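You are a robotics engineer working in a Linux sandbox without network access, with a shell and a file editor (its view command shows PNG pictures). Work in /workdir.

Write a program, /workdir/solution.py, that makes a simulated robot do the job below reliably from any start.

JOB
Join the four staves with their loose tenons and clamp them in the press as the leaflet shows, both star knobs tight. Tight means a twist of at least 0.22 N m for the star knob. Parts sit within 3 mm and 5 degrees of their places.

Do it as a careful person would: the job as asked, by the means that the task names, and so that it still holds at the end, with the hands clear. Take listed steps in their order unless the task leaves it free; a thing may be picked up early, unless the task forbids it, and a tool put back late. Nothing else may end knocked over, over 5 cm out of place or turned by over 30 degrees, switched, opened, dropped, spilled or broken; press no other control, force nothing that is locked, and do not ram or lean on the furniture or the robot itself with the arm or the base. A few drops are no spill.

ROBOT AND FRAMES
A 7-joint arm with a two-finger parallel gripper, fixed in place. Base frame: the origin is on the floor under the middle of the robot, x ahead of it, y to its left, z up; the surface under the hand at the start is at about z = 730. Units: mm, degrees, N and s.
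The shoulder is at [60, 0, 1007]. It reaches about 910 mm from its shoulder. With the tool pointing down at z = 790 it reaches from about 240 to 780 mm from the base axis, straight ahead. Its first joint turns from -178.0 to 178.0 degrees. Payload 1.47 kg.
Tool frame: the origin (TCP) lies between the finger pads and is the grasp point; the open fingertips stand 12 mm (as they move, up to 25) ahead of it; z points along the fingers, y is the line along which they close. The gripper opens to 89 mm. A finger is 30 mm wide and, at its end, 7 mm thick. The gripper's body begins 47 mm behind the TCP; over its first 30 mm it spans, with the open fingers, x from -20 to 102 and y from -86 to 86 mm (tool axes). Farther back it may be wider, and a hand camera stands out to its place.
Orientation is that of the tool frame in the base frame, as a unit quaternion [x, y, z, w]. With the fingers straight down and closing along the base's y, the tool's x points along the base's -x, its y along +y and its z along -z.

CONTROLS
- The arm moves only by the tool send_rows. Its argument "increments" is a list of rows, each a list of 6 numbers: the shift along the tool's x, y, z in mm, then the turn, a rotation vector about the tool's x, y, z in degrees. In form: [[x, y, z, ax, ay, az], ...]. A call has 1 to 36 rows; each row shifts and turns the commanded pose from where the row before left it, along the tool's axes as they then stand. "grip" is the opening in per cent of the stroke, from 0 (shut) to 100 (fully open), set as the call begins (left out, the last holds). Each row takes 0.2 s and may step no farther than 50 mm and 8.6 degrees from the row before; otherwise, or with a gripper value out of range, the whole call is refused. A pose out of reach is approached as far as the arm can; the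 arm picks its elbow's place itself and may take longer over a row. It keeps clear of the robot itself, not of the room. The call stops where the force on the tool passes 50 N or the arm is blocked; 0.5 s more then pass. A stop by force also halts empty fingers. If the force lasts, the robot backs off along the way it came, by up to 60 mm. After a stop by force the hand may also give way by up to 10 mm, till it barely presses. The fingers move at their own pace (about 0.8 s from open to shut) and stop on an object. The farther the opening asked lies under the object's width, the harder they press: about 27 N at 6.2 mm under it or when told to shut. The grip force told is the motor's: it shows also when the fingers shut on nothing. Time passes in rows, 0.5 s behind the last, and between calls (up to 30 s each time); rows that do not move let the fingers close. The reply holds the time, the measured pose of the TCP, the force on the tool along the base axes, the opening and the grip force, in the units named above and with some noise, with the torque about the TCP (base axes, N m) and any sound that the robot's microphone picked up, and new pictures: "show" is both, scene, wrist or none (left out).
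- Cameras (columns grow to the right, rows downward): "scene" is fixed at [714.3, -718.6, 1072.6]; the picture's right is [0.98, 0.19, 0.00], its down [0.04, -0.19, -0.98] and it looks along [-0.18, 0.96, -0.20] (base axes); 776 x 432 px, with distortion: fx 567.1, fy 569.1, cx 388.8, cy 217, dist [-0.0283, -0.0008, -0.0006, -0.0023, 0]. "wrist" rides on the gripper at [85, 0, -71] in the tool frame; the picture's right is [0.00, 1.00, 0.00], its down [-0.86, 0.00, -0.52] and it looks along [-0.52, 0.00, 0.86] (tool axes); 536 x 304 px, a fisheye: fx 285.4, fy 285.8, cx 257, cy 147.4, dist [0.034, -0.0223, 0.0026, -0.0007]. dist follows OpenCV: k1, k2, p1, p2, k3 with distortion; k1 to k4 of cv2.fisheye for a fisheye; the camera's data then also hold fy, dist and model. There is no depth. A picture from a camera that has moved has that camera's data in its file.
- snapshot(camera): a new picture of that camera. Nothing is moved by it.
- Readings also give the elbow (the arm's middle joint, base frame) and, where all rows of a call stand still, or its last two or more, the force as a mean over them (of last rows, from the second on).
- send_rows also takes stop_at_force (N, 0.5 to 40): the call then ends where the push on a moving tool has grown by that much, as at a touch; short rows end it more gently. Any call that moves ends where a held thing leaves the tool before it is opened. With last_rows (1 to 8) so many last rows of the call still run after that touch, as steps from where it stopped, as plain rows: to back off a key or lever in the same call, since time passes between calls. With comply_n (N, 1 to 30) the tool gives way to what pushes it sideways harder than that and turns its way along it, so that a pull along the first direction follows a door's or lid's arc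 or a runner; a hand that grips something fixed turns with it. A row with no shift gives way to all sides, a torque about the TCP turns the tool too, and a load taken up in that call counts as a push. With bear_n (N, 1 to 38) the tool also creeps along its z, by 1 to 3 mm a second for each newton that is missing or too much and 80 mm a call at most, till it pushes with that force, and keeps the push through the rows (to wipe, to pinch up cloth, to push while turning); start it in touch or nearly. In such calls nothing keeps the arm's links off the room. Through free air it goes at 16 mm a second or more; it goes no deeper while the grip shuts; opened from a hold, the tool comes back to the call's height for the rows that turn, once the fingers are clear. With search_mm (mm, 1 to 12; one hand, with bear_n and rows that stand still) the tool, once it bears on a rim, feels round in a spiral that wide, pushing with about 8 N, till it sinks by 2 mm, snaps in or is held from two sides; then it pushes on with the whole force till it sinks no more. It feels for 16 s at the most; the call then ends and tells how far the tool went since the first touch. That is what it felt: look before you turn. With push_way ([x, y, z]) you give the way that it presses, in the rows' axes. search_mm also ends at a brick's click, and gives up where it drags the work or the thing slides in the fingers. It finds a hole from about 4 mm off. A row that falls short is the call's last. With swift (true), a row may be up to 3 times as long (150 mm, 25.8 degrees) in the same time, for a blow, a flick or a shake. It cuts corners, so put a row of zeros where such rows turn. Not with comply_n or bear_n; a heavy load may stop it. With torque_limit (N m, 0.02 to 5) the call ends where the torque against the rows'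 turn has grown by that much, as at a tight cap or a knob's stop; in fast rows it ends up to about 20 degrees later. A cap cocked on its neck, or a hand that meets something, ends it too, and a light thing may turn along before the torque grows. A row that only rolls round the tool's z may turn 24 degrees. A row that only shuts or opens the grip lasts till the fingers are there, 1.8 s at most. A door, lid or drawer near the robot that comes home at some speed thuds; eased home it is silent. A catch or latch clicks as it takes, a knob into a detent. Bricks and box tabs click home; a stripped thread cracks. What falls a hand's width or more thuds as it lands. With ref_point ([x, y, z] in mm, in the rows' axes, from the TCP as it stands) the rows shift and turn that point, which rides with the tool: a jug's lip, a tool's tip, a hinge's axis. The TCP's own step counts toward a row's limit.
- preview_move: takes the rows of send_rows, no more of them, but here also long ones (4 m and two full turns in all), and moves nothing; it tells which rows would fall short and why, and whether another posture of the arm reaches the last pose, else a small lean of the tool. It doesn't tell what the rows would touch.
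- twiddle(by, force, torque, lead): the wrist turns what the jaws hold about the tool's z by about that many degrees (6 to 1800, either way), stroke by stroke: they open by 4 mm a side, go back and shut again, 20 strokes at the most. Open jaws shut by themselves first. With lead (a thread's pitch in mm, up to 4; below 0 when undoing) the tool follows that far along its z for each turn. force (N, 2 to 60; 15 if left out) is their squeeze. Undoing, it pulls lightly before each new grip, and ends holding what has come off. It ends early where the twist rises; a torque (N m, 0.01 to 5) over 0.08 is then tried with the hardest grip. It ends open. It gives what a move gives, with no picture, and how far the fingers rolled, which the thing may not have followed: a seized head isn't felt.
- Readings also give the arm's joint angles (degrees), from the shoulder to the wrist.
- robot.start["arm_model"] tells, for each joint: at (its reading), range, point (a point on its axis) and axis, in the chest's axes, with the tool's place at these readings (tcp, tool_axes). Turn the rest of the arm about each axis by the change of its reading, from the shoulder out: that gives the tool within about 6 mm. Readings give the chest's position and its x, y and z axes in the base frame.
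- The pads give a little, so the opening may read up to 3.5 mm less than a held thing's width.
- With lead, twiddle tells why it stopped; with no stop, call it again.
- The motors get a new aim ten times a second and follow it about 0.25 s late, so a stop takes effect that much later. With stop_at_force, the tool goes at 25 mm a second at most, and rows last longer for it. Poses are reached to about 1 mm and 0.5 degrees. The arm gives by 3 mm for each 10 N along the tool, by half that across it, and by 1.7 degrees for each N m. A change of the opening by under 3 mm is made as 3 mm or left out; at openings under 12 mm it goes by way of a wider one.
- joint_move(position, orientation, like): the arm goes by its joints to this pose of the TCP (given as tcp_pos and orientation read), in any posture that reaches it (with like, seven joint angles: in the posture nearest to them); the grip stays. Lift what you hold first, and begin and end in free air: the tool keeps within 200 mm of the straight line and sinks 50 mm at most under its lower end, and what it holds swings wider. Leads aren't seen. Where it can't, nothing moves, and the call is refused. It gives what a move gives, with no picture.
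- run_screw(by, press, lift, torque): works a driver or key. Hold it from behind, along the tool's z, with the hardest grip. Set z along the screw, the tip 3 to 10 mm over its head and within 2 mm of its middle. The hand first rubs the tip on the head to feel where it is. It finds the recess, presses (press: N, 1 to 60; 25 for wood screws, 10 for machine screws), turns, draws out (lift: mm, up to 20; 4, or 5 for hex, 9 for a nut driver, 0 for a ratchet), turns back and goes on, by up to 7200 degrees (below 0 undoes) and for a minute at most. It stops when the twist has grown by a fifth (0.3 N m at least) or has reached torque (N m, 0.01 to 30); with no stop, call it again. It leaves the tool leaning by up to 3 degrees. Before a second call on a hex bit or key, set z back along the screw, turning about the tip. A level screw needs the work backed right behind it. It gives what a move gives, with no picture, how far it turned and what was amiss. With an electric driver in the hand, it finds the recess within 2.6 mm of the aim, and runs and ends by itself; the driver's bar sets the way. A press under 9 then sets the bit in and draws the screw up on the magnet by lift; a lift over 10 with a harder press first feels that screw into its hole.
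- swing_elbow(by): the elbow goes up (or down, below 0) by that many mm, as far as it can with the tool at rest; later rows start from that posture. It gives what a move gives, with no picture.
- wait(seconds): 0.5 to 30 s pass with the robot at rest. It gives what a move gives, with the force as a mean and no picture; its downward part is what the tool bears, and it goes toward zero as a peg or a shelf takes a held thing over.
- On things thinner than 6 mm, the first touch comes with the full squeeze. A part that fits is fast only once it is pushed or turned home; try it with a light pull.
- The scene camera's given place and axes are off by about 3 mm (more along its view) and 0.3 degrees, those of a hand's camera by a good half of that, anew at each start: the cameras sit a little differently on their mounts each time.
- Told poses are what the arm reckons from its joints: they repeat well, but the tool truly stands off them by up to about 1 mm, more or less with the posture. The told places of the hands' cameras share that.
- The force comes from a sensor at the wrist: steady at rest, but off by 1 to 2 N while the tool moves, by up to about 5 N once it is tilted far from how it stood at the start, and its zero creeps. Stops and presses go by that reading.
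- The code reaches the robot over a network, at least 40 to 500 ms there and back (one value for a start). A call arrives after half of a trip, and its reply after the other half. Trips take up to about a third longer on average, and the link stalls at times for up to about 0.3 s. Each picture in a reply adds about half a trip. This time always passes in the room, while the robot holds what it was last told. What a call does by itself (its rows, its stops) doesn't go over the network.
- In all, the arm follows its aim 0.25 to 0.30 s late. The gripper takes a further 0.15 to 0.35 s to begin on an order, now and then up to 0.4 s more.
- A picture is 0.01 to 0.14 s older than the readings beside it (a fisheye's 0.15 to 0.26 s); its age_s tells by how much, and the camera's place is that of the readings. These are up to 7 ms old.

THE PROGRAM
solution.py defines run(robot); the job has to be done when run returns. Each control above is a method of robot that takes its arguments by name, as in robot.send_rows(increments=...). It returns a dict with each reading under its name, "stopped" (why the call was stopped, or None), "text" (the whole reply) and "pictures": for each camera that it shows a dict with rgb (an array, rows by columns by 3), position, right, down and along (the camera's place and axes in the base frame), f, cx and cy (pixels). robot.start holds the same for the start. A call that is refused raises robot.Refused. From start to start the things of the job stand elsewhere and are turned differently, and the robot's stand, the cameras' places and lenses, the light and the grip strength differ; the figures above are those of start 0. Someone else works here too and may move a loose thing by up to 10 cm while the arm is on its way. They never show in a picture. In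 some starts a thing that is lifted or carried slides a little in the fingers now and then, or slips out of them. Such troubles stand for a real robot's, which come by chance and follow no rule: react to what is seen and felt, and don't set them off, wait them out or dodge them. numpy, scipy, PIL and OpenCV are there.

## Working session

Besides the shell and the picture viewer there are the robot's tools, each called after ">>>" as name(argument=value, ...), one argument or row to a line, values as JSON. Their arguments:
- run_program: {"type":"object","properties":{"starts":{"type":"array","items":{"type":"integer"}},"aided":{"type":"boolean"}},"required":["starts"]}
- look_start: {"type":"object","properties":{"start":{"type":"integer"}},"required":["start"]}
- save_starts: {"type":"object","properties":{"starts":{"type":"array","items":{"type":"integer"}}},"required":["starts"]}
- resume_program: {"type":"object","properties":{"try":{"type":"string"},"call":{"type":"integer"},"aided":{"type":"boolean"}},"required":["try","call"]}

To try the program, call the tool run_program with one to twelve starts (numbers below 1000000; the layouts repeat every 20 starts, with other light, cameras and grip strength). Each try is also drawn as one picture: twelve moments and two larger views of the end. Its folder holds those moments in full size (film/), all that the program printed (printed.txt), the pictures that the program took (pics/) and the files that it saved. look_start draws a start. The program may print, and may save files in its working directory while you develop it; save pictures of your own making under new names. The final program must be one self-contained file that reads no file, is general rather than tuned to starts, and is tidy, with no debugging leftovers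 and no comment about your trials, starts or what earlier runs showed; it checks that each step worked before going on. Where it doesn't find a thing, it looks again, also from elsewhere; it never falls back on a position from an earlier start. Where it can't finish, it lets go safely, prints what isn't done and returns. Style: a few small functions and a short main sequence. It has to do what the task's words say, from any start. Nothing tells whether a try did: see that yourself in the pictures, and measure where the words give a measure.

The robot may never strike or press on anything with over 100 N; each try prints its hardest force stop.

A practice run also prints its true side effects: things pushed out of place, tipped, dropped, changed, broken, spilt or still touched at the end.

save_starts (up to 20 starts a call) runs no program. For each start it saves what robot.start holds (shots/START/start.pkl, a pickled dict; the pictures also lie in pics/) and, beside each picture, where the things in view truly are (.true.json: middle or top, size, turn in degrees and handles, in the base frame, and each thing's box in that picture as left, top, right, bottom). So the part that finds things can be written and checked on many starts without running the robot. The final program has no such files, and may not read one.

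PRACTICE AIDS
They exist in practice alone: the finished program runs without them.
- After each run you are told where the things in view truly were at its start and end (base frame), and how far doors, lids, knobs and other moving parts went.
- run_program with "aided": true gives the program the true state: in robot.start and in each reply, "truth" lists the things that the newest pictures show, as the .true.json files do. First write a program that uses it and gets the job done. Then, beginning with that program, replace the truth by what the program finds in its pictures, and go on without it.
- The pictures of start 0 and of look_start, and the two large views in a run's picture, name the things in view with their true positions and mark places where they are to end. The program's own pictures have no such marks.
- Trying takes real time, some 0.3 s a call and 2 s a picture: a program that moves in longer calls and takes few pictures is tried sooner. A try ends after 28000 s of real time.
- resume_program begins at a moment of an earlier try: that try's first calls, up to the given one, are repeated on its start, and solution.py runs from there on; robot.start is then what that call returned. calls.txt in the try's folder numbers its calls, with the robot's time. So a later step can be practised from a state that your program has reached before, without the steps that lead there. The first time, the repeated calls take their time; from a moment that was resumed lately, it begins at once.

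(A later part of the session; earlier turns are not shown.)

```bash
cd /workdir; cat src/g_look.py src/h_work.py; cat tmp/dev.py tmp/build.py tmp/lib.py tmp/data.py tmp/lg.sh
```

```text
# ---------------------------------------------------------------- looking around

LOOSE = ["block", "walnut", "maple", "cherry", "bar", "beech", "spacer", "spacer", "knob", "knob"]
HOVER = 90
SEEN = 0.33


def named(things, name):
    return next(thing for thing in things if thing.name == name)


def besides(things, thing):
    return [other for other in things if other is not thing and other.base is not thing]


def place_at(things, thing, pose):
    """Note where a thing is now; what sits in or on it has gone along."""
    if not thing.shape.round and pose[:3, 0] @ thing.pose[:3, 0] < 0:
        pose = pose @ frame(yaw=180)
    for rider in things:
        if rider.base is thing:
            rider.pose = pose @ inv(thing.pose) @ rider.pose
    thing.pose = pose


def look_down(arm, azimuth, radius):
    arm.swing(frame(*SHOULDER[:2], 1050, azimuth) @ frame(np.clip(radius, 330, 610), yaw=-90, pitch=210))
    return arm.look()


def sweep(arm, radius):
    """Views along an arc over the table, to both sides as far as the mat goes."""
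    views, start = [], heading(arm.pose[:3, 3] - SHOULDER)
    step = -20 if start > 0 else 20
    for azimuths in (np.arange(start, 8 * step, step), np.arange(start - step, -8 * step, -step)):
        for azimuth in azimuths:
            views.append(look_down(arm, azimuth, radius))
            if not views[-1].shows_mat and any(view.shows_mat for view in views):
                break
    return views


def look_twice(arm, pose):
    """Two views of a place from above, a hand's length apart."""
    offset = pose[:2, 3] - SHOULDER[:2]
    return [look_down(arm, heading(offset) + np.degrees(side / max(330, norm(offset))), norm(offset)) for side in (40, -100)]


def locate(arm, things, thing):
    """Look at a thing where it was; if it has gone, look around there, then over the whole table."""
    others = besides(things, thing)
    views = look_twice(arm, thing.pose)
    met, pose = refit(views, thing.shape, thing.pose)
    if met < 0.55 or thing.shape.round:
        pose = find(views, thing.name, others, thing.pose)
    for radius in (500, 380, 610):
        if pose is not None and apart(pose, thing.pose) > 25:
            place_at(things, thing, pose)
            pose = find(look_twice(arm, pose), thing.name, others, pose)
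        if pose is not None:
            return place_at(things, thing, pose)
        views += sweep(arm, radius)
        pose = find(views, thing.name, others)
    raise Trouble(f"the {thing.name} is nowhere to be seen")


def calibrate(arm, press):
    """Find how the camera sits on its mount from views of the press from both ends, far and near."""
    views = []
    for end in (press.pose, press.pose @ frame(yaw=180)):
        high, level, low = end @ frame(30, 0, 268, pitch=210), end @ frame(0, 0, 268, pitch=180), end @ frame(0, 0, 100, pitch=180)
        if arm.solve(low) is not None:
            for pose in (high, level):
                arm.swing(drawn_in(arm, pose))
                views.append(arm.look())
            expect(refit(views[-2:], press.shape, press.pose)[0] > SEEN, "the press is not where it was seen")
            arm.go(low)
            views.append(arm.look())
            arm.go(drawn_in(arm, level))
    met, pose, mount = fit(views, press.shape, press.pose, [5, 5, 2, 0.01, 0.01, 2, 2, 2, 2, 0.2, 0.2, 0.2], (8, 6, 4, 3, 2, 2, 2))
    expect(met > 0.45, "the views of the press do not agree")
    press.pose, arm.mount = pose, mount


def survey(arm):
    """Find everything on the table."""
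    views, radii = sweep(arm, 500), [380, 610]
    things = [find_mat(views)]
    things += find_leaflet(views, things[0])
    for name in ["press"] + LOOSE:
        while (pose := find(views, name, things)) is None:
            expect(radii, f"the {name} is nowhere to be seen")
            views += sweep(arm, radii.pop())
        things.append(Thing(name, pose))
        if name == "press":
            calibrate(arm, things[-1])
            for view in views:
                view.camera = view.camera @ arm.mount
    block = named(things, "block")
    return things + [Thing("tenon", block.pose @ socket, block) for socket in SOCKETS]


def watch_press(arm, things):
    """Look at the press from beside it, past whatever is in the hand."""
    press, poses = named(things, "press"), []
    for end in (press.pose, press.pose @ frame(yaw=180)):
        aside = -90 * np.sign(end[:2, 1] @ end[:2, 3])
        poses.append(way_up(arm, end @ frame(-70, aside, pitch=180), arm.load())[-1])
    arm.swing(min(poses, key=lambda pose: (arm.solve(pose) is None, -pose[:3, 0] @ arm.pose[:3, 0])))
    met, pose = refit([arm.look()], press.shape, press.pose)
    expect(met > SEEN, "the press is not where it was seen")
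    place_at(things, press, pose)


# ---------------------------------------------------------------- handling the parts

THREAD_PITCH = 1.25
CLOSING_TORQUE = 0.35


def descend(arm, tool, **options):
    """Come down from the travelling height to hover over a pose of the tool."""
    way = way_up(arm, tool, arm.load())
    hover = way[0] if arm.part else drawn_in(arm, raised(tool, HOVER))
    arm.swing(way[-1])
    arm.go(*(pose for pose in way[-2::-1] if pose[2, 3] > hover[2, 3]), hover, **options)


def ascend(arm):
    if arm.pose[2, 3] < TRAVEL_HEIGHT + 15:
        arm.go(*way_up(arm, arm.pose, arm.load()))


def close_on(arm, part, grasp):
    """Check the part's place from close by, and shut the fingers on it. Returns the hold."""
    twist = frame(yaw=grasp.twist)
    descend(arm, part.pose @ twist @ grasp.hold, grip=100 * grasp.opening / STROKE)
    met, pose = refit([arm.look()], part.shape, part.pose)
    expect(met > SEEN and apart(pose, part.pose) < 8, f"the {part.name} is not where it was seen")
    part.pose = pose @ twist
    arm.go(raised(part.pose @ grasp.hold, 40))
    arm.go(part.pose @ grasp.hold, step=5, stop_at_force=8)
    arm.grip(0)
    expect(abs(arm.opening - grasp.width) < 3, f"the fingers did not close on the {part.name} properly")
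    return squared(inv(part.pose) @ arm.pose)


def take(arm, part, grasp):
    arm.hold = close_on(arm, part, grasp)
    arm.part, part.base = part, None
    arm.glide(raised(arm.pose, 20), step=7)
    ascend(arm)


def lower(arm, goal, lead):
    """Bring the held part down to its goal. If it lands on a rim, feel for the way in."""
    tool = goal @ arm.hold
    descend(arm, tool)
    arm.glide(raised(tool, -4), step=4, stop_at_force=8)
    if lead and (arm.pose - tool)[2, 3] > 2:
        down = arm.pose[2, :3] * -1
        arm.send([STILL] * 3, bear_n=12, search_mm=4, push_way=down.tolist())
        arm.aim = raised(arm.pose, -4)
    expect((arm.pose - tool)[2, 3] < (lead / 2 or 12), f"the {arm.part.name} did not go in")


def let_go(arm):
    """Open the fingers and rise until the part shows below them."""
    part, arm.part = arm.part, None
    arm.grip(release_opening(part.shape))
    arm.go(raised(arm.pose, STRAIGHT_LIFT), drawn_in(arm, raised(arm.pose, HOVER)))


def goal_of(things, step):
    return named(things, step.on).pose @ frame(step.x, 0, step.z)


def twisted(pose, shape):
    """A pose and those in which the shape looks the same or may just as well lie."""
    return [pose @ frame(yaw=yaw) for yaw in (range(0, 360, 30) if shape.round else (0, 180))]


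def resting_poses(things, part):
    """Poses on the freest spot of the mat in easy reach; a ring may be left leaning, to drop flat."""
    mat, shape = things[0], part.shape
    points = apply(mat.pose, lattice((-380, 380), (-120, 120), (5, 5), spacing=20))
    ease = np.minimum(room(points, besides(things, part)[1:]), 110) - np.abs(norm((points - SHOULDER)[:, :2], axis=1) - 470) / 8
    spot = rigid(mat.pose[:3, :3], points[ease.argmax()] - [0, 0, 5])
    leans = {"spacer": (0, 30), "knob": (0, 10)}.get(part.name, (0,))
    poses = [spot @ frame(yaw=yaw, pitch=-lean) for lean in leans for yaw in range(0, 360, 30)]
    return [raised(pose, spot[2, 3] - apply(pose, shape.points())[:, 2].min()) for pose in poses]


def set_aside(arm, things):
    part = arm.part
    goal = easiest_goal(arm, part, arm.hold, resting_poses(things, part), besides(things, part))[1]
    expect(goal is not None, f"there is no place to put the {part.name} down")
    lower(arm, goal, 0)
    let_go(arm)
    ascend(arm)


def fetch(arm, things, part, step):
    """Take a part so that it can be fitted; where it lies awkwardly, first move it to a better place."""
    for _ in range(3):
        locate(arm, things, part.base or part)
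        others, choices = besides(things, part), grasps(part.shape)
        steepest = {"knob": 1, "spacer": 21}.get(part.name, 90)
        direct = [grasp for grasp in choices if grasp.cost < 30 and tilt(grasp.hold) > 180 - steepest]
        grasp = easiest_grasp(arm, part, direct, twisted(goal_of(things, step), part.shape), others)
        if grasp and tilt(part.pose) < 15:
            return take(arm, part, grasp)
        grasp = easiest_grasp(arm, part, choices, resting_poses(things, part), others)
        expect(grasp, f"the hand cannot get at the {part.name}")
        take(arm, part, grasp)
        set_aside(arm, things)
    raise Trouble(f"the {part.name} does not come to lie handily")


def install(arm, things, part, step):
    """Fit the held part, let go of it and see that it sits in its place."""
    watch_press(arm, things)
    goal = easiest_goal(arm, part, arm.hold, twisted(goal_of(things, step), part.shape), besides(things, part))[1]
    expect(goal is not None, f"the hand cannot bring the {part.name} to its place")
    lower(arm, goal, step.lead)
    let_go(arm)
    met, pose = refit([arm.look()], part.shape, goal)
    ascend(arm)
    expect(met > SEEN and apart(pose, goal) < 4, f"the {part.name} does not sit in its place")
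    part.pose, part.base, part.fitted = goal, named(things, "press"), True


def assemble(arm, things, step):
    loose = [thing for thing in things if thing.name == step.part and not thing.fitted]
    part = min(loose, key=lambda thing: apart(thing.pose, goal_of(things, step)))
    for attempt in range(6):
        try:
            if not arm.part:
                fetch(arm, things, part, step)
            return install(arm, things, part, step)
        except Trouble as trouble:
            print(f"{trouble}; trying again")
            if not arm.part:
                arm.grip(release_opening(part.shape) + 8)
            ascend(arm)
    raise Trouble(f"the {step.part} could not be fitted")


def tighten(arm, things, knob):
    """Turn a knob down its rod, stroke by stroke, until it resists with the closing torque."""
    watch_press(arm, things)
    upright = [grasp for grasp in grasps(knob.shape) if grasp.cost == 0]
    angles = [arm.solve(knob.pose @ frame(yaw=grasp.twist) @ grasp.hold) for grasp in upright]
    close_on(arm, knob, min(zip(angles, upright), key=lambda pair: 999 if pair[0] is None else pair[0][6])[1])
    for _ in range(14):
        stroke = 60 * int((170 - arm.angles[6]) / 60)
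        rows = [[0, 0, THREAD_PITCH / 18, 0, 0, 20]] * (stroke // 20)
        arm.send([[0, 0, 1, 0, 0, 0]] + rows + [STILL], torque_limit=CLOSING_TORQUE)
        tight = arm.stopped
        arm.grip(knob.shape.length + 14)
        if tight:
            break
        arm.send([[0, 0, -1, 0, 0, 0]] + [[0, 0, 0, 0, 0, -20]] * (stroke // 20) + [STILL])
        arm.grip(0)
    arm.aim = arm.pose
    knob.pose = rigid(arm.pose[:3, :3] @ frame(pitch=180)[:3, :3], knob.pose[:3, 3] * [1, 1, 0] + [0, 0, 975])
    ascend(arm)
    expect(tight, "a knob does not get tight")


def run(robot):
    arm = Arm(robot)
    things = survey(arm)
    for step in JOB:
        assemble(arm, things, step)
    first, second = (thing for thing in things if thing.name == "knob")
    for knob in (first, second, first):
        tighten(arm, things, knob)


# ================================================================ DEV ONLY
import pickle, time, traceback, builtins
np.set_printoptions(precision=1, suppress=True, linewidth=200)
_LOG = open("log.txt", "w")
_NAME = {'walnut stave':'walnut','maple stave':'maple','cherry stave':'cherry','beech stave':'beech','clamp bar':'bar','nylon spacer':'spacer','star knob':'knob','panel press':'press','tenon block':'block','loose tenon':'tenon'}
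class _S: arm = None; things = None; n = 0; truth = None; call = 0; t = 0; depth = 0
def log(*a): builtins.print(*a, file=_LOG, flush=True)
def print(*a): log("PRINT", *a); builtins.print(f"[{_S.call}]", *a)
def _p(pose): return f"{pose[:3,3]} y{heading(pose[:,0]):.1f} t{tilt(pose):.1f}"
def _true(name, pose):
    c = apply(pose, np.array([0, 0, -SHAPES[name].height / 2]))
    ts = [t for t in _S.truth or [] if _NAME.get(t['name']) == name]
    if not ts: return "T-"
    t = min(ts, key=lambda t: norm(c - t['centre']))
    return f"T{t['centre']} y{t['yaw']} t{t['tilt']} d(local){pose[:3,:3].T @ (t['centre'] - c)}"
class _Proxy:
    def __init__(s, robot): s._r = robot; s.start = robot.start; s.Refused = robot.Refused; pickle.dump(robot.start, open("start.pkl", "wb"))
    def __getattr__(s, name):
        def call(**k):
            _S.call += 1
            try: o = getattr(s._r, name)(**k)
            except Exception as e: log(_S.call, name, "EXC", e); raise
            if o.get("truth") is not None: _S.truth = o["truth"]
            if name == "snapshot":
                a = _S.arm; pic = dict(o["pictures"][k["camera"]]); pic.update(tool=a.pose, opening=a.opening, truth=o.get("truth"), mount=a.mount, hold=a.hold if a.part else None, held=a.part and a.part.name, tcp=a.pose[:3,3], R=a.pose[:3,:3])
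                pickle.dump(pic, open(f"s{_S.call:04d}.pkl", "wb")); log(f"  {_S.call} snap", *([a.part.name, _true(a.part.name, a.part.pose)] if a.part else []))
            else:
                ex = [l for l in o['text'].split('\n') if l and l.split(':')[0] not in ('time','tcp_pos','orientation','ft_force','moment','opening','finger_force','joint angles','elbow','chest position','chest axes',"joints allow a turn about the tool's z of", "stopped")]
                opts = {x: y for x, y in k.items() if x not in ('increments', 'position', 'orientation', 'like', 'seconds', 'push_way')}
                err = np.array(o['tcp_pos']) - _S.arm.aim[:3, 3] if _S.arm else ''
                if name != "wait" or ex: log(f"  {_S.call} {name[:4]}{len(k.get('increments', '')) or ''} {opts or ''} t{o['time']:.0f} {o['tcp_pos']} e{err} F{o['ft_force']} M{o['moment']} op{o['opening']} J3 {o['joint angles'][2]} J7 {o['joint angles'][6]}", o['stopped'] or '', *ex)
            return o
        return call
def _wrap(name, say):
    f = globals()[name]
    def g(*a, **k):
        t0 = time.process_time()
        r = f(*a, **k); s = say(r, *a, **k)
        if s: log(f"{name}: {s} ({time.process_time()-t0:.1f}s)")
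        return r
    globals()[name] = g
def _enter(name, say):
    f = globals()[name]
    def g(*a, **k):
        log(f"> {name} {say(*a, **k)} @call {_S.call}"); return f(*a, **k)
    globals()[name] = g
_shape_name = lambda shape: next(n for n, s in SHAPES.items() if s is shape)
_find0 = find
def find(*a, **k):
    _S.depth += 1
    try: return _find0(*a, **k)
    finally: _S.depth -= 1
_wrap("find", lambda r, views, name, *a: f"{name} " + ("None" if r is None else _p(r) + " " + _true(name, r)))
_wrap("refit", lambda r, views, shape, guess: not _S.depth and f"{_shape_name(shape)} met {r[0]:.2f} {_p(r[1])} moved {to_row(inv(guess) @ r[1])[[0,1,2,5]]} {_true(_shape_name(shape), r[1])}")
_wrap("easiest_grasp", lambda r, arm, part, *a: "None" if r is None else f"cost {r.cost:.1f} twist {r.twist} lean {180-tilt(r.hold):.0f} at {r.hold[:3,3]} open {r.opening:.0f}")
_wrap("calibrate", lambda r, arm, press: f"{to_row(arm.mount).round(2).tolist()} {_p(press.pose)} {_true('press', press.pose)}")
_enter("locate", lambda arm, things, thing: thing.name)
_enter("lower", lambda arm, goal, *a: f"{arm.part.name} tool goal {(goal @ arm.hold)[:3,3]}")
_enter("tighten", lambda *a: "")
_assemble0 = assemble
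def assemble(arm, things, step, *a):
    log(f"==== {step} @call {_S.call}")
    pickle.dump((arm.mount, [(t.name, t.pose, things.index(t.base) if t.base else None, t.fitted) for t in things]), open(f"state{_S.call:04d}.pkl", "wb"))
    return _assemble0(arm, things, step, *a)
_init0 = Arm.__init__
def _init(s, robot): _init0(s, robot); _S.arm = s
Arm.__init__ = _init
_run0 = run
def run(robot):
    try: _run0(_Proxy(robot)); log("END")
    except Exception as e: log(traceback.format_exc()); builtins.print("CRASH", _S.call, repr(e))
import sys,glob
s=''.join(open(f).read() for f in sorted(glob.glob('/workdir/src/[a-z]_*.py')))
for f in sys.argv[1:]: s+=open(f'/workdir/tmp/{f}.py').read()
open('/workdir/solution.py','w').write(s); compile(s,'s','exec'); print(s.count('\n'),'lines')
import sys,glob; sys.path.insert(0,'/workdir/tmp')
from data import *
exec(''.join(open(f).read() for f in sorted(glob.glob('/workdir/src/[a-z]_*.py'))))
np.set_printoptions(precision=2,suppress=True,linewidth=200)
NAME={'walnut stave':'walnut','maple stave':'maple','cherry stave':'cherry','beech stave':'beech','clamp bar':'bar','nylon spacer':'spacer','star knob':'knob','panel press':'press','tenon block':'block','loose tenon':'tenon','striped board parts board':'mat','striped board leaflet':'leaflet'}
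def tpose(t):
    z=782 if t['name']=='panel press' else t['foot_top_z'][1]
    if t['tilt']>10: z=t['centre'][2]
    return frame(*t['centre'][:2],z,t['yaw'])
def toolof(c): return rigid(c['R'],c['tcp'])
def fingers(c):
    w=c['opening']/2; g=np.array(list(product(np.linspace(-17,17,3),(-1,22),np.linspace(-45,15+max(0,(89-2*w)/4),5))))
    return [apply(toolof(c),(g+[0,w,0])*[1,s,1]) for s in(1,-1)]
def V(c): return View(c,fingers(c),np.eye(4))
def draw(c,items,mount=np.eye(4),k=3,crop=None):
    v=View(c,[],np.eye(4)); im=cv2.resize(c['rgb'],None,fx=k,fy=k,interpolation=cv2.INTER_CUBIC); im=(255*(im/255)**.7).astype(np.uint8)
    for shape,pose in items:
        M=inv(v.camera@mount)@pose; P,T,A,B=shape.edges.transpose(1,0,2); r=P-inv(M)[:3,3]; seen=np.minimum((r*A).sum(1),(r*B).sum(1))<0
        q=(v.pixels(apply(M,P[seen]))+.5)*k-.5
        for x,y in q: cv2.circle(im,(int(x*16),int(y*16)),16,(255,0,0),-1,cv2.LINE_AA,4)
    if crop:
        x,y=q.mean(0).astype(int); im=cv2.getRectSubPix(im,(crop,crop),(float(x),float(y)))
    return im
def save(ims,n=3,f='a'):
    ims=list(ims)
    while len(ims)%n: ims.append(ims[0]*0)
    cv2.imwrite(f'/workdir/tmp/{f}.png',np.vstack([np.hstack(ims[i:i+n]) for i in range(0,len(ims),n)])[:,:,::-1])
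_M={}
def mountof(s):
    if s not in _M:
        P0=tpose([t for t in truth(s) if t['name']=='panel press'][0])
        vs=[V(pic(s,n)) for n in('c00','c01','c02','c10','c11','c12')] if s in NEW else [V(c) for c in views(s)]
        _M[s]=fit(vs,SHAPES['press'],P0,[5,5,2,.01,.01,2,2,2,2,.2,.2,.2] if s in NEW else [.7,.7,.5,.01,.01,.1,2,2,2,.2,.2,.2],(8,6,4,3,2,2,2))[2]
    return _M[s]
def VM(s,c):
    v=V(c); v.camera=v.camera@mountof(s); return v
def snap(run,n): return pickle.load(open(f'/workdir/runs/{run}/s{n:04d}.pkl','rb'))
def snaps(run): return sorted(int(f[-8:-4]) for f in glob.glob(f'/workdir/runs/{run}/s[0-9]*.pkl'))
def state(run,n):
    k=max(int(f[-8:-4]) for f in glob.glob(f'/workdir/runs/{run}/state*.pkl') if int(f[-8:-4])<n)
    mount,L=pickle.load(open(f'/workdir/runs/{run}/state{k:04d}.pkl','rb')); th=[Thing(l[0],l[1],None,l[3]) for l in L]
    for t,l in zip(th,L): t.base=th[l[2]] if l[2] is not None else None
    return th
def VS(c):
    w=c['opening']; finger=lattice((-17,17),(w/2-1,w/2+22),(-45,fingertip(w)+2)); hid=[apply(c['tool'],finger*[1,s,1]) for s in(1,-1)]
    if c['held']: hid.append(apply(c['tool'],apply(inv(c['hold']),SHAPES[c['held']].points())*[1,1.2,1]))
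    return View(c,hid,c['mount'])
def tr(c,name,pose):
    ts=[t for t in c['truth'] if NAME.get(t['name'])==name]
    if not ts: return None
    m=apply(pose,np.array([0,0,-SHAPES[name].height/2])); t=min(ts,key=lambda t:norm(m-t['centre']))
    d=pose[:3,:3].T@(t['centre']-m)
    if name=='press': d[2]-=93
    return np.r_[d,(t['yaw']-heading(pose[:,0])+90)%180-90]
import pickle,glob,os,numpy as np
def rundir(s): return glob.glob(f'/workdir/runs/01[234]_start{s}')[0]
def pic(s,n): return pickle.load(open(f'{rundir(s)}/{n}.pkl','rb'))
def views(s): return [pic(s,f'v{k}') for k in range(9) if os.path.exists(f'{rundir(s)}/v{k}.pkl')]
def start(s): return pic(s,'start')
def truth(s):
    T=[]
    for v in views(s)+[start(s)]:
        for t in v['truth'] or []:
            if not any(t['name']==u['name'] and np.linalg.norm(np.subtract(t['centre'],u['centre']))<5 for u in T): T.append(t)
    return T
NEW=[123,127,130,133,135,138]; ALL=list(range(100,120))+NEW
#!/bin/bash
# lg.sh RUN from to : short log
awk -v a=${2:-0} -v b=${3:-99999} '{ if ($1+0>0) n=$1+0; if (n>=a && n<=b) print }' /workdir/runs/$1/log.txt | grep -v ' snap$' | grep -v ' join ' | grep -v ' wait ' | sed -e 's/np.float64(\([0-9]*\)[.0-9]*)/\1/g' -e 's/mean force.*//' -e 's/ (0.0s)//' -e "s/'//g" -e 's/stopped in row \([0-9]*\): \(.\{28\}\).*/STOP\1 \2/' -e 's/ J3 [-0-9.]*//' -e 's/d(local)/d/' -e 's/  */ /g' -e 's/\[ /[/g' -e 's/, / /g'
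```

View /workdir/start0/pics/000_scene.png

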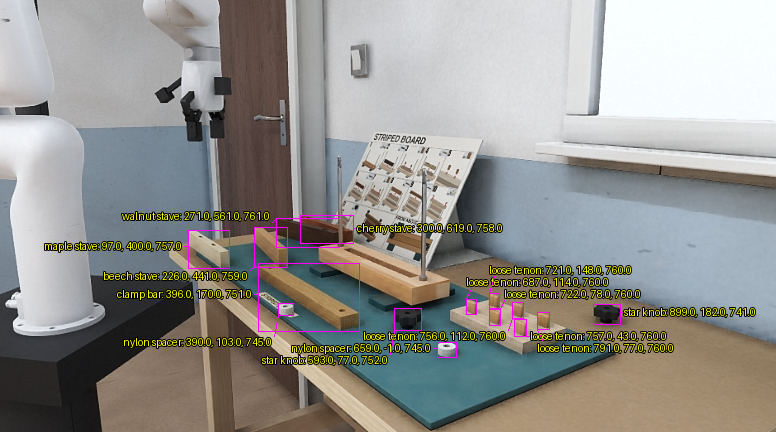

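```bash
cd /workdir; cat tmp/t6.py tmp/p1.py; ls runs; tmp/lg.sh 015_start17 0 200 | cut -c1-220
```

```text
from lib import *
import time
from multiprocessing import Pool
def one(s):
    cv2.setNumThreads(1)
    T=truth(s); vs=[V(c) for c in views(s)]; t0=time.time(); used=[]
    pr=tpose([t for t in T if t['name']=='panel press'][0]); mat0=pr@frame(0,-50,-42)
    mat=find_mat(vs); things=[mat]+find_leaflet(vs,mat)
    line=f'{s}'
    L=[t for t in T if 'leaf' in t['name']]
    if len(things)<2: line+=' noleaf'
    if 0:
        f=inv(mat0)@things[1].pose@frame(y=-148.5); line+=f' leaf {f[:3,3].round()} {tilt(f):.0f}'
        if L: line+=str((inv(mat0)@tpose(L[0])@frame(y=-96.5))[:2,3].round())
    for n in('press','block','walnut','maple','cherry','bar','beech','spacer','spacer','knob','knob'):
        met,p=find(vs,n,things); ts=[t for t in T if NAME.get(t['name'])==n]
        if p is None: line+=f' {n[:3]} NONE'; continue
        things.append(Thing(n,p))
        c=apply(p,np.array([0,0,-SHAPES[n].height/2])); 
        t=min(ts,key=lambda t:norm(c[:2]-t['centre'][:2]),default=None)
        if t is None: continue
        e=norm(c-(t['centre'] if n!='press' else [*t['centre'][:2],761]))
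        dup=any(t is u for u in used); used.append(t)
        if e>5 or met<.55 or dup or max(tilt(p),t['tilt'])>2: line+=f' {n[:3]} {met:.2f}/{e:.0f}'+('!' if e>5 else '')+(' DUP' if dup else '')+(f' TILT{tilt(p):.0f}/{t["tilt"]}' if max(tilt(p),t['tilt'])>2 else '')
        if n=='press':
            for v in vs: v.camera=v.camera@mountof(s)
            mat.pose=refit(vs,mat.shape,mat.pose)[1]; things[-1].pose=refit(nearest(vs,p),SHAPES[n],p)[1]; line+=f' mat{to_row(inv(mat0)@mat.pose)[:3].round(1)}'
    return line.replace(" 0."," .")+f' {time.time()-t0:.0f}s'
with Pool(2) as P:
    for l in P.imap(one,[int(a) for a in sys.argv[1:]] or ALL): print(l,flush=True)
from lib import *
import time,sys
from multiprocessing import Pool
class R: pass
def world(s):
    T=truth(s); pr=tpose([t for t in T if t['name']=='panel press'][0])
    if pr[:2,1]@pr[:2,3]<0: pr=pr@frame(yaw=180)
    mat=Thing('mat',pr@frame(0,-50,-42)); things=[mat]
    things+=find_leaflet([V(c) for c in views(s)],mat); things.append(Thing('press',pr))
    for t in T:
        n=NAME.get(t['name'])
        if n in LOOSE:
            p=tpose(t)
            if n=='spacer': p[:3,:3]=pr[:3,:3]
            if t['tilt']>10:
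                vs=[VM(s,c) for c in views(s)]; p=find(vs,n,[mat]+things[1:3],p)
            things.append(Thing(n,p))
    b=named(things,'block')
    return things+[Thing('tenon',b.pose@k,b) for k in SOCKETS]
def one(s):
    cv2.setNumThreads(1)
    r=R(); r.start=pickle.load(open(f'/workdir/shots/{s%20}/start.pkl','rb')); arm=Arm(r); things=world(s); line=f'{s}'; t0=time.time()
    for step in JOB:
        loose=[t for t in things if t.name==step.part and not t.fitted]
        if not loose: line+=f' {step.part}:missing'; continue
        part=min(loose,key=lambda t:apart(t.pose,goal_of(things,step)))
        others,choices=besides(things,part),grasps(part.shape)
        steepest={"knob":1,"spacer":21}.get(part.name,90)
        direct=[g for g in choices if g.cost<30 and tilt(g.hold)>180-steepest]
        goals=twisted(goal_of(things,step),part.shape)
        g=easiest_grasp(arm,part,direct,goals,others) if tilt(part.pose)<15 else None; tag=''
        if not g: goals=resting_poses(things,part); g=easiest_grasp(arm,part,choices,goals,others); tag=f'PARK(t{tilt(part.pose):.0f})'
        if not g: line+=f' {step.part}:NONE{tag}'
        else:
            a=awkwardness(arm,part.pose@frame(yaw=g.twist)@g.hold,g.opening,part,g.hold,others); b=easiest_goal(arm,part,squared(g.hold),goals,others)[0]
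            if g.cost+a+b>3.5 or tag: line+=f' {step.part[:3]}{tag}:l{180-tilt(g.hold):.0f},c{g.cost:.0f}+{a:.0f}+{b:.0f}'
        part.pose,part.base,part.fitted=goal_of(things,step),named(things,'press'),True
    return line+f' {time.time()-t0:.0f}s'
if __name__=='__main__':
  with Pool(2) as P:
    for l in P.imap(one,[int(a) for a in sys.argv[1:]] or range(100,120)): print(l,flush=True)
002_start1
003_start12
004_start10
005_start12
006_start12
007_start12
008_start12
009_start12
010_start12
011_start26
011_start6
012_start100
012_start101
012_start102
012_start103
012_start104
012_start105
012_start106
012_start107
012_start108
012_start109
013_start110
013_start111
013_start112
013_start113
013_start114
013_start115
013_start116
013_start117
013_start118
013_start119
014_start123
014_start127
014_start130
014_start133
014_start135
014_start138
015_start1
015_start12
015_start17
015_start5
find: press [432.8 351.6 781.9] y-44.7 t0.0 T- (3.6s)
refit: press met 0.87 [432.3 351.4 781.8] y-44.8 t0.0 moved [-0.2 -0.5 -0.1 -0.1] T[435.0 350.0 854.0] y-45.0 t0 d[2.9 0.9 93.2]
 37 send5 t47 [432.8 351.4 881.1] e[0. -0.2 -0.8] F[0.1 -0.1 -0.4] M[0.02 0.03 0.0] op88.7 J7 -91.8 
 40 send5 t50 [433.0 351.3 1050.5] e[0.2 -0.3 0.6] F[-0.2 0.1 0.1] M[-0.02 -0.01 0.0] op88.7 J7 -91.8 
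refit: press met 0.89 [438.8 348.5 781.9] y-44.8 t0.0 moved [6.5 2. -0.1 -0.1] T[435.0 350.0 854.0] y-45.0 t0 d[-3.8 -1.6 93.1]
 47 send5 t60 [432.7 351.5 881.2] e[-0.1 -0.1 -0.7] F[0.1 0.1 0.0] M[-0.02 0.02 0.0] op88.7 J7 87.5 
 50 send5 t63 [432.6 351.1 1050.2] e[-0.2 -0.5 0.3] F[0.0 -0.2 0.0] M[0.03 0.0 0.0] op88.7 J7 87.8 
calibrate: [0.07 2.37 0.01 -0.12 0.16 0.17] [435.6 349.9 782. ] y-44.9 t0.0 T[435.0 350.0 854.0] y-45.0 t0 d[-0.5 -0.3 93. ] (0.4s)
find: block [668.5 166.7 757. ] y-44.9 t0.0 T- (3.3s)
find: walnut [209.4 555.1 781.9] y-45.0 t0.0 T[209.0 555.0 761.0] y-45.0 t0 d[-0.3 -0.3 0.1] (2.9s)
find: maple [103.4 449. 774. ] y-45.0 t0.0 T[103.0 449.0 757.0] y-45.0 t0 d[-0.3 -0.3 -0. ] (2.8s)
find: cherry [262.1 608.3 776. ] y-45.0 t0.1 T[262.0 608.0 758.0] y-45.0 t0 d[0.1 -0.3 -0. ] (2.7s)
find: bar [340.9 224.3 761.5] y-28.6 t0.1 T[340.0 224.0 751.0] y-29.0 t0 d[-0.7 -0.7 0.5] (3.0s)
find: beech [174.7 461. 778.2] y132.0 t0.0 T[174.0 461.0 759.0] y132.0 t0 d[0.5 0.5 -0.2] (3.6s)
find: spacer [645.3 -15.5 749.9] y-45.1 t0.0 T[644.0 -16.0 745.0] y-42.0 t0 d[-0.5 -1.2 0.1] (2.6s)
find: spacer [602. 250.9 749.9] y-43.5 t0.0 T[601.0 250.0 745.0] y65.0 t0 d[-0.1 -1.3 0.1] (2.6s)
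find: knob [487.1 93.8 762.8] y-24.9 t0.0 T[486.0 93.0 752.0] y35.0 t0 d[-0.7 -1.2 0.7] (1.9s)
find: knob [704.1 41.9 762.9] y-38.6 t0.0 T[703.0 41.0 752.0] y140.0 t0 d[-0.3 -1.3 0.6] (1.3s)
==== Step(part=walnut on=press x=0 z=30 lead=12) @call 50
> locate walnut @call 50
refit: walnut met 0.69 [209.4 554.8 781.9] y-45.0 t0.0 moved [0.2 -0.1 -0. 0. ] T[209.0 555.0 761.0] y-45.0 t0 d[-0.4 -0.2 0.1]
easiest_grasp: cost 0.0 twist 0 lean 0 at [-0. 0. 2.9] open 40 (0.1s)
 58 send6 {grip: 44} t103 [210.1 554.3 874.8] e[0.7 -0.5 -0. ] F[0.3 -0.2 0.1] M[0.03 0.06 0.01] op40.0 J7 -60.3 
refit: walnut met 0.79 [209.7 554.5 781.9] y-44.9 t0.0 moved [0.4 -0. -0. 0.1] T[209.0 555.0 761.0] y-45.0 t0 d[-0.9 -0.2 0.1]
 61 send3 t105 [209.7 554.2 824.0] e[-0. -0.3 -0.8] F[0.2 -0.3 -0.1] M[0.05 0.06 0.01] op40.0 J7 -60.1 
 62 send10 {stop_at_force: 8} t108 [210.0 554.8 785.2] e[0.3 0.3 0.4] F[0.0 -0.2 0.2] M[0.03 0.01 0.0] op40.0 J7 -59.9 
 63 send1 {grip: 0.0} t110 [210.0 554.8 785.4] e[0.3 0.3 0.6] F[0.0 -0.2 0.2] M[0.0 -0.03 0.0] op18.0 J7 -59.9 
 64 send4 t111 [209.9 554.7 805.6] e[-0.1 -0.1 0.2] F[0.0 -0.1 -1.3] M[0.01 0.02 -0.01] op18.0 J7 -59.8 
 65 send9 t113 [210.4 554.3 1071.5] e[0.5 -0.4 0.9] F[-0.1 0.0 -1.3] M[-0.01 0.0 0.0] op18.0 J7 -59.9 
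 68 snap walnut T[322.0 337.0 1047.0] y-45.0 t1 d[-1.3 0.4 1.1]
refit: press met 0.83 [435.5 349.8 782. ] y-44.9 t0.0 moved [0. -0.1 0. -0. ] T[435.0 350.0 854.0] y-45.0 t0 d[-0.5 -0.2 93. ]
> lower walnut tool goal [435.5 349.8 815.5] @call 68
 70 send7 t122 [435.0 349.4 875.9] e[-0.5 -0.4 0.4] F[-0.1 -0.4 -1.0] M[0.05 -0.01 0.01] op18.0 J7 -92.4 
 71 send17 {stop_at_force: 8} t126 [435.8 351.0 827.0] e[0.3 1.2 15.5] F[-0.3 -1.2 1.7] M[-0.03 -0.1 -0.07] op18.0 J7 -92.2 STOP15 the force on the tool change
 72 send3 {bear_n: 12 search_mm: 4} t133 [434.4 347.9 814.8] e[-1.4 -3.1 -12.2] F[-0.7 -0.6 1.5] M[0.18 0.27 0.08] op18.0 J7 -90.6 STOP3 it sank and bears again or 
 73 send1 {grip: 35} t134 [434.4 348.0 814.7] e[0. 0.1 3.9] F[-0.2 -0.1 0.0] M[0.02 -0.02 0.0] op31.6 J7 -90.7 
 74 send4 t136 [434.9 348.5 908.2] e[0.5 0.5 3.5] F[-0.2 -0.2 -0.5] M[0.03 -0.02 0.0] op31.6 J7 -90.9 
 75 send2 t137 [434.8 348.4 905.0] e[0.4 0.4 0.3] F[0.2 -0.3 -0.2] M[0.05 0.03 0.01] op31.6 J7 -90.9 
refit: walnut met 0.77 [435.9 349.4 811.9] y-44.9 t0.0 moved [0.6 0. -0.1 0. ] T[435.0 350.0 791.0] y-45.0 t0 d[-1.1 -0.2 0.1]
 78 send6 t140 [434.4 348.7 1051.6] e[-0.4 0.3 1.1] F[-0.1 -0.2 -0.1] M[0.02 0.0 0.0] op31.6 J7 -91.3 
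==== Step(part=tenon on=walnut x=-70 z=15 lead=15) @call 78
> locate block @call 78
refit: block met 0.92 [668.7 166.6 757.3] y-45.0 t0.0 moved [0.2 0. 0.3 -0.1] T[668.0 166.0 749.0] y-45.0 t0 d[-0.1 -0.9 0.2]
easiest_grasp: cost 0.0 twist 180 lean 0 at [-0. 0. 12.5] open 28 (0.1s)
 86 send6 {grip: 31} t153 [616.1 184.9 877.0] e[-0.3 -0.1 -0.8] F[0.0 -0.4 0.2] M[0.06 0.01 0.01] op27.6 J7 62.9 
refit: tenon met 0.51 [617.7 184.1 775.3] y-43.5 t0.0 moved [1.6 0.3 -0. 1.5] T[616.0 185.0 760.0] y-45.0 t0 d[-1.9 -0.5 -0.3]
 89 send3 t155 [617.3 184.0 827.0] e[-0.4 -0.1 -0.8] F[-0.1 -0.2 0.1] M[0.04 0.0 0.0] op27.6 J7 61.6 
 90 send9 {stop_at_force: 8} t158 [617.8 184.3 788.0] e[0.1 0.2 0.2] F[0.1 -0.3 0.1] M[0.05 0.02 0.0] op27.6 J7 61.5 
 91 send1 {grip: 0.0} t159 [617.8 184.3 787.9] e[0.1 0.2 0.1] F[0.2 -0.2 0.1] M[0.04 0.04 0.01] op5.9 J7 61.5 
 92 send4 t160 [618.3 184.0 808.0] e[0.5 -0.3 0.1] F[-0.1 -0.1 -0.3] M[0.01 0.0 0.0] op5.9 J7 61.5 
 93 send9 t163 [618.5 184.0 1067.5] e[0.2 0. -0.2] F[0.1 -0.1 -0.3] M[0.03 0.03 0.0] op5.9 J7 61.6 
 96 snap tenon T[420.0 238.0 1040.0] y-45.0 t1 d[2.1 -0.1 0.4]
refit: press met 0.73 [435.5 350.1 782. ] y-45.0 t0.0 moved [-0.2 0.3 0. -0.1] T[435.0 350.0 854.0] y-45.0 t0 d[-0.3 -0.5 93. ]
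> lower tenon tool goal [386. 399.7 839.7] @call 96
 98 send7 t169 [385.9 399.7 899.0] e[-0.1 -0. -0.7] F[0.0 -0.3 0.0] M[0.05 0.0 0.01] op5.9 J7 96.3 
 99 send17 {stop_at_force: 8} t173 [386.5 399.7 854.6] e[0.5 -0. 18.9] F[-0.4 -0.5 -0.3] M[0.04 -0.04 0.01] op5.9 J7 96.6 STOP14 the force on the tool change
 100 send3 {bear_n: 12 search_mm: 4} t181 [386.3 396.7 839.1] e[-0.2 -3. -15.5] F[0.5 0.2 1.4] M[0.01 0.03 0.01] op5.9 J7 97.4 STOP3 it sank and bears again or 
 101 send1 {grip: 22} t182 [386.4 396.9 839.0] e[0.1 0.2 3.9] F[-0.1 -0.5 -0.2] M[0.07 -0.01 0.01] op20.1 J7 97.4 
 102 send4 t184 [387.3 396.8 932.5] e[0.9 -0.1 3.5] F[0.2 -0.3 -0.4] M[0.05 0.04 0.01] op20.1 J7 96.7 
 103 send2 t185 [386.1 396.9 929.3] e[-0.3 0. 0.3] F[0.1 -0.3 -0.6] M[0.04 0.01 0.01] op20.1 J7 96.8 
refit: tenon met 0.65 [387.5 398.5 827. ] y135.8 t0.0 moved [-1.8 -0.2 -0. 0.8] T[386.0 399.0 812.0] y-45.0 t0 d[1.4 0.7 -0. ]
 106 send6 t188 [385.8 397.0 1050.5] e[-0.4 0.2 0.2] F[-0.2 -0.3 -0.4] M[0.04 -0.03 0.0] op20.1 J7 96.4 
==== Step(part=tenon on=walnut x=70 z=15 lead=15) @call 106
> locate block @call 106
refit: block met 0.92 [668.7 166.9 757.4] y-45.1 t0.0 moved [-0.2 0.2 0.1 -0.1] T[669.0 166.0 749.0] y-45.0 t0 d[0.8 -0.4 0.1]
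easiest_grasp: cost 0.0 twist 0 lean 0 at [-0. 0. 12.5] open 28 (0.2s)
 114 send6 {grip: 31} t201 [650.7 218.8 877.9] e[0.3 -0.4 0. ] F[0.0 -0.3 -0.3] M[0.05 0.01 0.0] op27.9 J7 -114.4 
refit: tenon met 0.41 [650.3 220.1 775.4] y-48.3 t0.0 moved [-0.7 0.5 0. -3.2] T[650.0 219.0 760.0] y-45.0 t0 d[0.6 -0.9 -0.4]
 117 send3 t204 [650.6 220.2 827.8] e[0.3 0.1 -0.1] F[-0.1 -0.2 -0.5] M[0.04 -0.01 0.01] op27.9 J7 -111.8 
 118 send9 {stop_at_force: 8} t206 [650.2 219.9 788.4] e[-0.1 -0.2 0.5] F[-0.1 -0.3 0.0] M[0.04 -0.01 -0.01] op27.9 J7 -111.7 
 119 send1 {grip: 0.0} t208 [650.2 219.9 788.4] e[-0.1 -0.2 0.5] F[-0.5 -0.4 -0.2] M[0.07 -0.07 0.0] op5.9 J7 -111.7 
 120 send4 t209 [650.4 220.0 808.8] e[0.2 0.1 0.4] F[-0.3 -0.1 -0.4] M[0.01 -0.05 0.0] op5.9 J7 -111.6 
 121 send9 t211 [650.0 220.2 1068.2] e[-0.4 0.2 0.2] F[0.3 -0.2 -0.2] M[0.03 0.05 0.0] op5.9 J7 -110.9 
 124 snap tenon T[323.0 337.0 1041.0] y-45.0 t1 d[-0. 0.5 0.7]
refit: press met 0.72 [435.4 349.7 782. ] y-45.0 t0.0 moved [0.2 -0.4 -0. 0.1] T[435.0 350.0 854.0] y-45.0 t0 d[-0.5 -0.1 93. ]
> lower tenon tool goal [485. 300.2 840.1] @call 124
 126 send7 t218 [484.5 299.7 900.2] e[-0.5 -0.5 0.1] F[0.0 -0.3 0.0] M[0.06 0.01 0.0] op5.9 J7 -99.4 
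 127 send18 {stop_at_force: 8} t222 [485.9 301.6 854.7] e[0.9 1.4 18.6] F[-0.7 -0.6 4.0] M[0.09 0.01 0.01] op5.9 J7 -99.0 STOP15 the force on the tool change
 128 send3 {bear_n: 12 search_mm: 4} t230 [482.4 301.2 839.1] e[-3.5 -0.4 -15.6] F[0.7 -0.5 1.3] M[0.04 -0.03 0.01] op5.9 J7 -97.9 STOP3 it sank and bears again or 
 129 send1 {grip: 22} t231 [482.3 301.2 839.0] e[-0.1 0. 3.9] F[0.2 -0.3 -0.3] M[0.03 0.03 0.02] op20.1 J7 -97.9 
 130 send4 t232 [482.2 301.6 933.4] e[-0.1 0.4 4.4] F[0.1 -0.4 -0.2] M[0.04 0.01 0.01] op20.1 J7 -98.4 
 131 send2 t233 [482.4 300.7 928.5] e[0.1 -0.5 -0.5] F[-0.2 0.0 -0.1] M[0.0 -0.02 0.01] op20.1 J7 -98.4 
refit: tenon met 0.57 [484.4 301.6 827. ] y-44.6 t0.0 moved [-1.3 0.6 -0. 0.3] T[484.0 301.0 812.0] y-45.0 t0 d[0.2 -0.7 -0. ]
 134 send6 t236 [482.6 300.5 1049.8] e[0.3 -0.3 -0.5] F[0.1 -0.3 -0.2] M[0.04 0.01 0.02] op20.1 J7 -98.9 
==== Step(part=maple on=walnut x=0 z=34 lead=15) @call 134
> locate maple @call 134
refit: maple met 0.71 [103.2 449. 774.1] y-45.1 t0.0 moved [-0.2 -0.1 0. -0.1] T[103.0 449.0 757.0] y-45.0 t0 d[-0.1 -0.2 -0.1]
easiest_grasp: cost 0.0 twist 0 lean 0 at [-0. 0. 2.9] open 40 (0.1s)
 142 send6 {grip: 44} t246 [103.0 449.3 866.7] e[-0.2 0.3 -0.3] F[-0.3 0.2 -0.1] M[-0.05 -0.04 0.01] op40.0 J7 -49.6 
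refit: maple met 0.78 [103.7 448.4 774.1] y-45.0 t0.0 moved [0.8 -0.1 0.1 0.1] T[103.0 449.0 757.0] y-45.0 t0 d[-0.9 -0.1 -0.1]
 145 send2 t250 [104.1 448.9 817.4] e[0.4 0.5 0.4] F[0.1 -0.1 0.2] M[0.02 0.02 0.01] op40.0 J7 -48.8 
 146 send10 {stop_at_force: 8} t252 [104.1 448.5 777.8] e[0.4 0.1 0.8] F[0.1 -0.4 0.0] M[0.06 0.03 0.01] op40.0 J7 -49.1 
 147 send1 {grip: 0.0} t253 [104.0 448.5 777.9] e[0.3 0.1 0.9] F[0.0 0.0 -0.1] M[0.05 0.01 -0.01] op18.0 J7 -49.1 
 148 send4 t255 [103.8 448.3 798.1] e[-0.2 -0.2 0.2] F[0.2 0.0 -0.9] M[0.0 0.04 0.0] op18.0 J7 -49.2 
 149 send9 t257 [104.2 448.2 1064.0] e[0.4 -0.1 1.2] F[-0.2 -0.1 -0.9] M[0.01 -0.04 0.01] op18.0 J7 -50.9 
 152 snap maple T[321.0 337.0 1042.0] y-45.0 t0 d[-1.3 0. 0.1]
refit: press met 0.70 [435.3 349.7 782.1] y-45.0 t0.0 moved [-0. -0.1 0. -0. ] T[435.0 350.0 854.0] y-45.0 t0 d[-0.4 0. 92.9]
> lower maple tool goal [435.4 349.6 849.8] @call 152
 154 send7 t263 [435.7 349.6 909.3] e[0.3 0. -0.5] F[0.2 -0.1 -1.2] M[0.01 0.04 0.01] op18.0 J7 -92.3 
 155 send17 {stop_at_force: 8} t267 [436.1 350.1 849.7] e[0.7 0.5 3.9] F[-1.3 -1.4 4.9] M[-0.01 0.07 0.04] op18.0 J7 -92.4 
 156 send1 {grip: 35} t269 [436.0 349.9 849.7] e[0.6 0.3 3.9] F[0.0 -0.1 -0.4] M[0.02 0.01 0.02] op32.5 J7 -92.4 
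 157 send4 t270 [436.4 350.2 940.4] e[0.4 0.3 0.7] F[-0.1 -0.3 0.3] M[0.04 -0.01 0.01] op32.5 J7 -92.1 
refit: maple met 0.77 [436.3 350.5 846. ] y-45.0 t0.0 moved [0.1 1.3 -0. -0. ] T[435.0 351.0 829.0] y-45.0 t0 d[-1.2 -0.6 -0. ]
 160 send6 t274 [436.3 350.0 1049.8] e[0.1 0.1 -0.2] F[0.0 0.0 0.0] M[-0.02 0.01 0.01] op32.5 J7 -92.0 
==== Step(part=tenon on=maple x=-45 z=15 lead=15) @call 160
> locate block @call 160
refit: block met 0.93 [669.4 167.6 757.6] y-45.8 t0.0 moved [0. 1. 0.2 -0.7] T[669.0 167.0 749.0] y-46.0 t0 d[0.1 -0.7 -0.1]
easiest_grasp: cost 0.0 twist 0 lean 0 at [-0. 0. 12.5] open 28 (0.1s)
 168 send6 {grip: 31} t282 [652.3 151.3 877.5] e[0.1 0.5 -0.6] F[0.1 -0.1 -0.2] M[0.01 0.03 0.01] op28.5 J7 -119.5 
refit: tenon met 0.35 [651.8 151.8 775.6] y-49.2 t0.0 moved [-1. 0.4 -0. -3.3] T[652.0 150.0 760.0] y-46.0 t0 d[1.5 -1. -0.6]
 171 send3 t284 [651.7 151.2 828.0] e[-0.1 -0.6 -0.1] F[0.2 -0.1 -0.2] M[0.01 0.04 0.01] op28.5 J7 -115.9 
 172 send10 {stop_at_force: 8} t287 [651.9 152.3 788.2] e[0.1 0.5 0.1] F[0.1 0.1 -0.1] M[-0.01 0.01 0.02] op28.5 J7 -116.5 
 173 send1 {grip: 0.0} t288 [651.4 151.5 788.4] e[-0.4 -0.3 0.3] F[-0.4 -0.3 -0.2] M[-0.02 -0.01 0.02] op5.9 J7 -116.6 
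 174 send4 t290 [650.8 152.0 808.9] e[-0.6 0.5 0.5] F[0.0 -0.4 0.0] M[0.06 -0.01 0.01] op5.9 J7 -116.5 
 175 send9 t292 [650.7 152.0 1068.7] e[-0.1 0. 0.8] F[0.0 -0.4 0.2] M[0.05 0.0 0.01] op5.9 J7 -116.0 
 178 snap tenon T[323.0 335.0 1041.0] y-45.0 t1 d[0.9 0.2 0.7]
refit: press met 0.72 [435.2 350. 782.1] y-44.9 t0.0 moved [-0.3 0.2 -0. 0. ] T[435.0 350.0 854.0] y-45.0 t0 d[-0.1 -0.2 92.9]
> lower tenon tool goal [403.4 381.8 873.9] @call 178
 180 send4 t301 [403.4 381.4 934.2] e[-0. -0.4 0.3] F[0.1 0.0 -0.3] M[-0.01 0.02 0.01] op5.9 J7 93.6 
 181 send18 {stop_at_force: 8} t306 [404.1 382.2 872.8] e[0.7 0.4 2.9] F[-1.5 -1.6 6.2] M[-0.02 0.02 0.02] op5.9 J7 93.2 
 182 send1 {grip: 22} t307 [403.9 381.9 872.7] e[0.5 0.1 2.8] F[0.1 -0.1 -0.2] M[0.01 0.02 0.01] op20.1 J7 93.2 
 183 send4 t309 [404.5 382.2 962.5] e[0.6 0.3 -0.2] F[0.3 -0.1 -0.1] M[0.01 0.05 0.0] op20.1 J7 93.0 
refit: tenon met 0.40 [404.6 381.6 861.1] y134.6 t0.0 moved [-1. -0.6 -0. -0.5] T[404.0 383.0 846.0] y135.0 t0 d[1.4 -0.6 -0.1]
 186 send6 t312 [405.0 382.2 1049.8] e[0.6 0.1 -0.2] F[0.1 -0.2 -0.1] M[0.03 0.03 0.01] op20.1 J7 92.9 
==== Step(part=tenon on=maple x=45 z=15 lead=15) @call 186
> locate block @call 186
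refit: block met 0.92 [670. 167.9 757.7] y-46.0 t0.0 moved [0.2 0.7 0.2 -0.1] T[669.0 167.0 749.0] y-46.0 t0 d[-0. -1.3 -0.2]
easiest_grasp: cost 0.0 twist 0 lean 0 at [-0. 0. 12.5] open 28 (0.2s)
 194 send6 {grip: 31} t323 [687.5 184.9 878.2] e[0.3 0.3 -0. ] F[-0.1 -0.1 -0.2] M[0.01 -0.01 0.01] op27.9 J7 -117.4 
refit: tenon met 0.41 [686.9 185.5 775.7] y-49.3 t0.0 moved [-0.9 0.4 -0. -3.4] T[687.0 184.0 760.0] y-46.0 t0 d[1.2 -0.9 -0.7]
 197 send3 t326 [687.1 186.3 827.9] e[0.2 0.8 -0.3] F[0.1 0.3 -0.2] M[-0.06 0.03 0.0] op27.9 J7 -114.1 
 198 send10 {stop_at_force: 8} t329 [686.8 185.8 788.7] e[-0.1 0.3 0.5] F[0.0 0.1 -0.3] M[-0.03 0.0 0.01] op27.9 J7 -114.9 
 199 send1 {grip: 0.0} t330 [686.8 185.8 788.7] e[-0.1 0.3 0.5] F[-0.1 0.3 -0.2] M[-0.05 -0.02 0.01] op5.9 J7 -114.9 
 200 send4 t331 [686.4 185.9 809.4] e[-0.4 0.1 0.7] F[0.3 0.1 -0.3] M[-0.03 0.06 0.01] op5.9 J7 -114.8 
```

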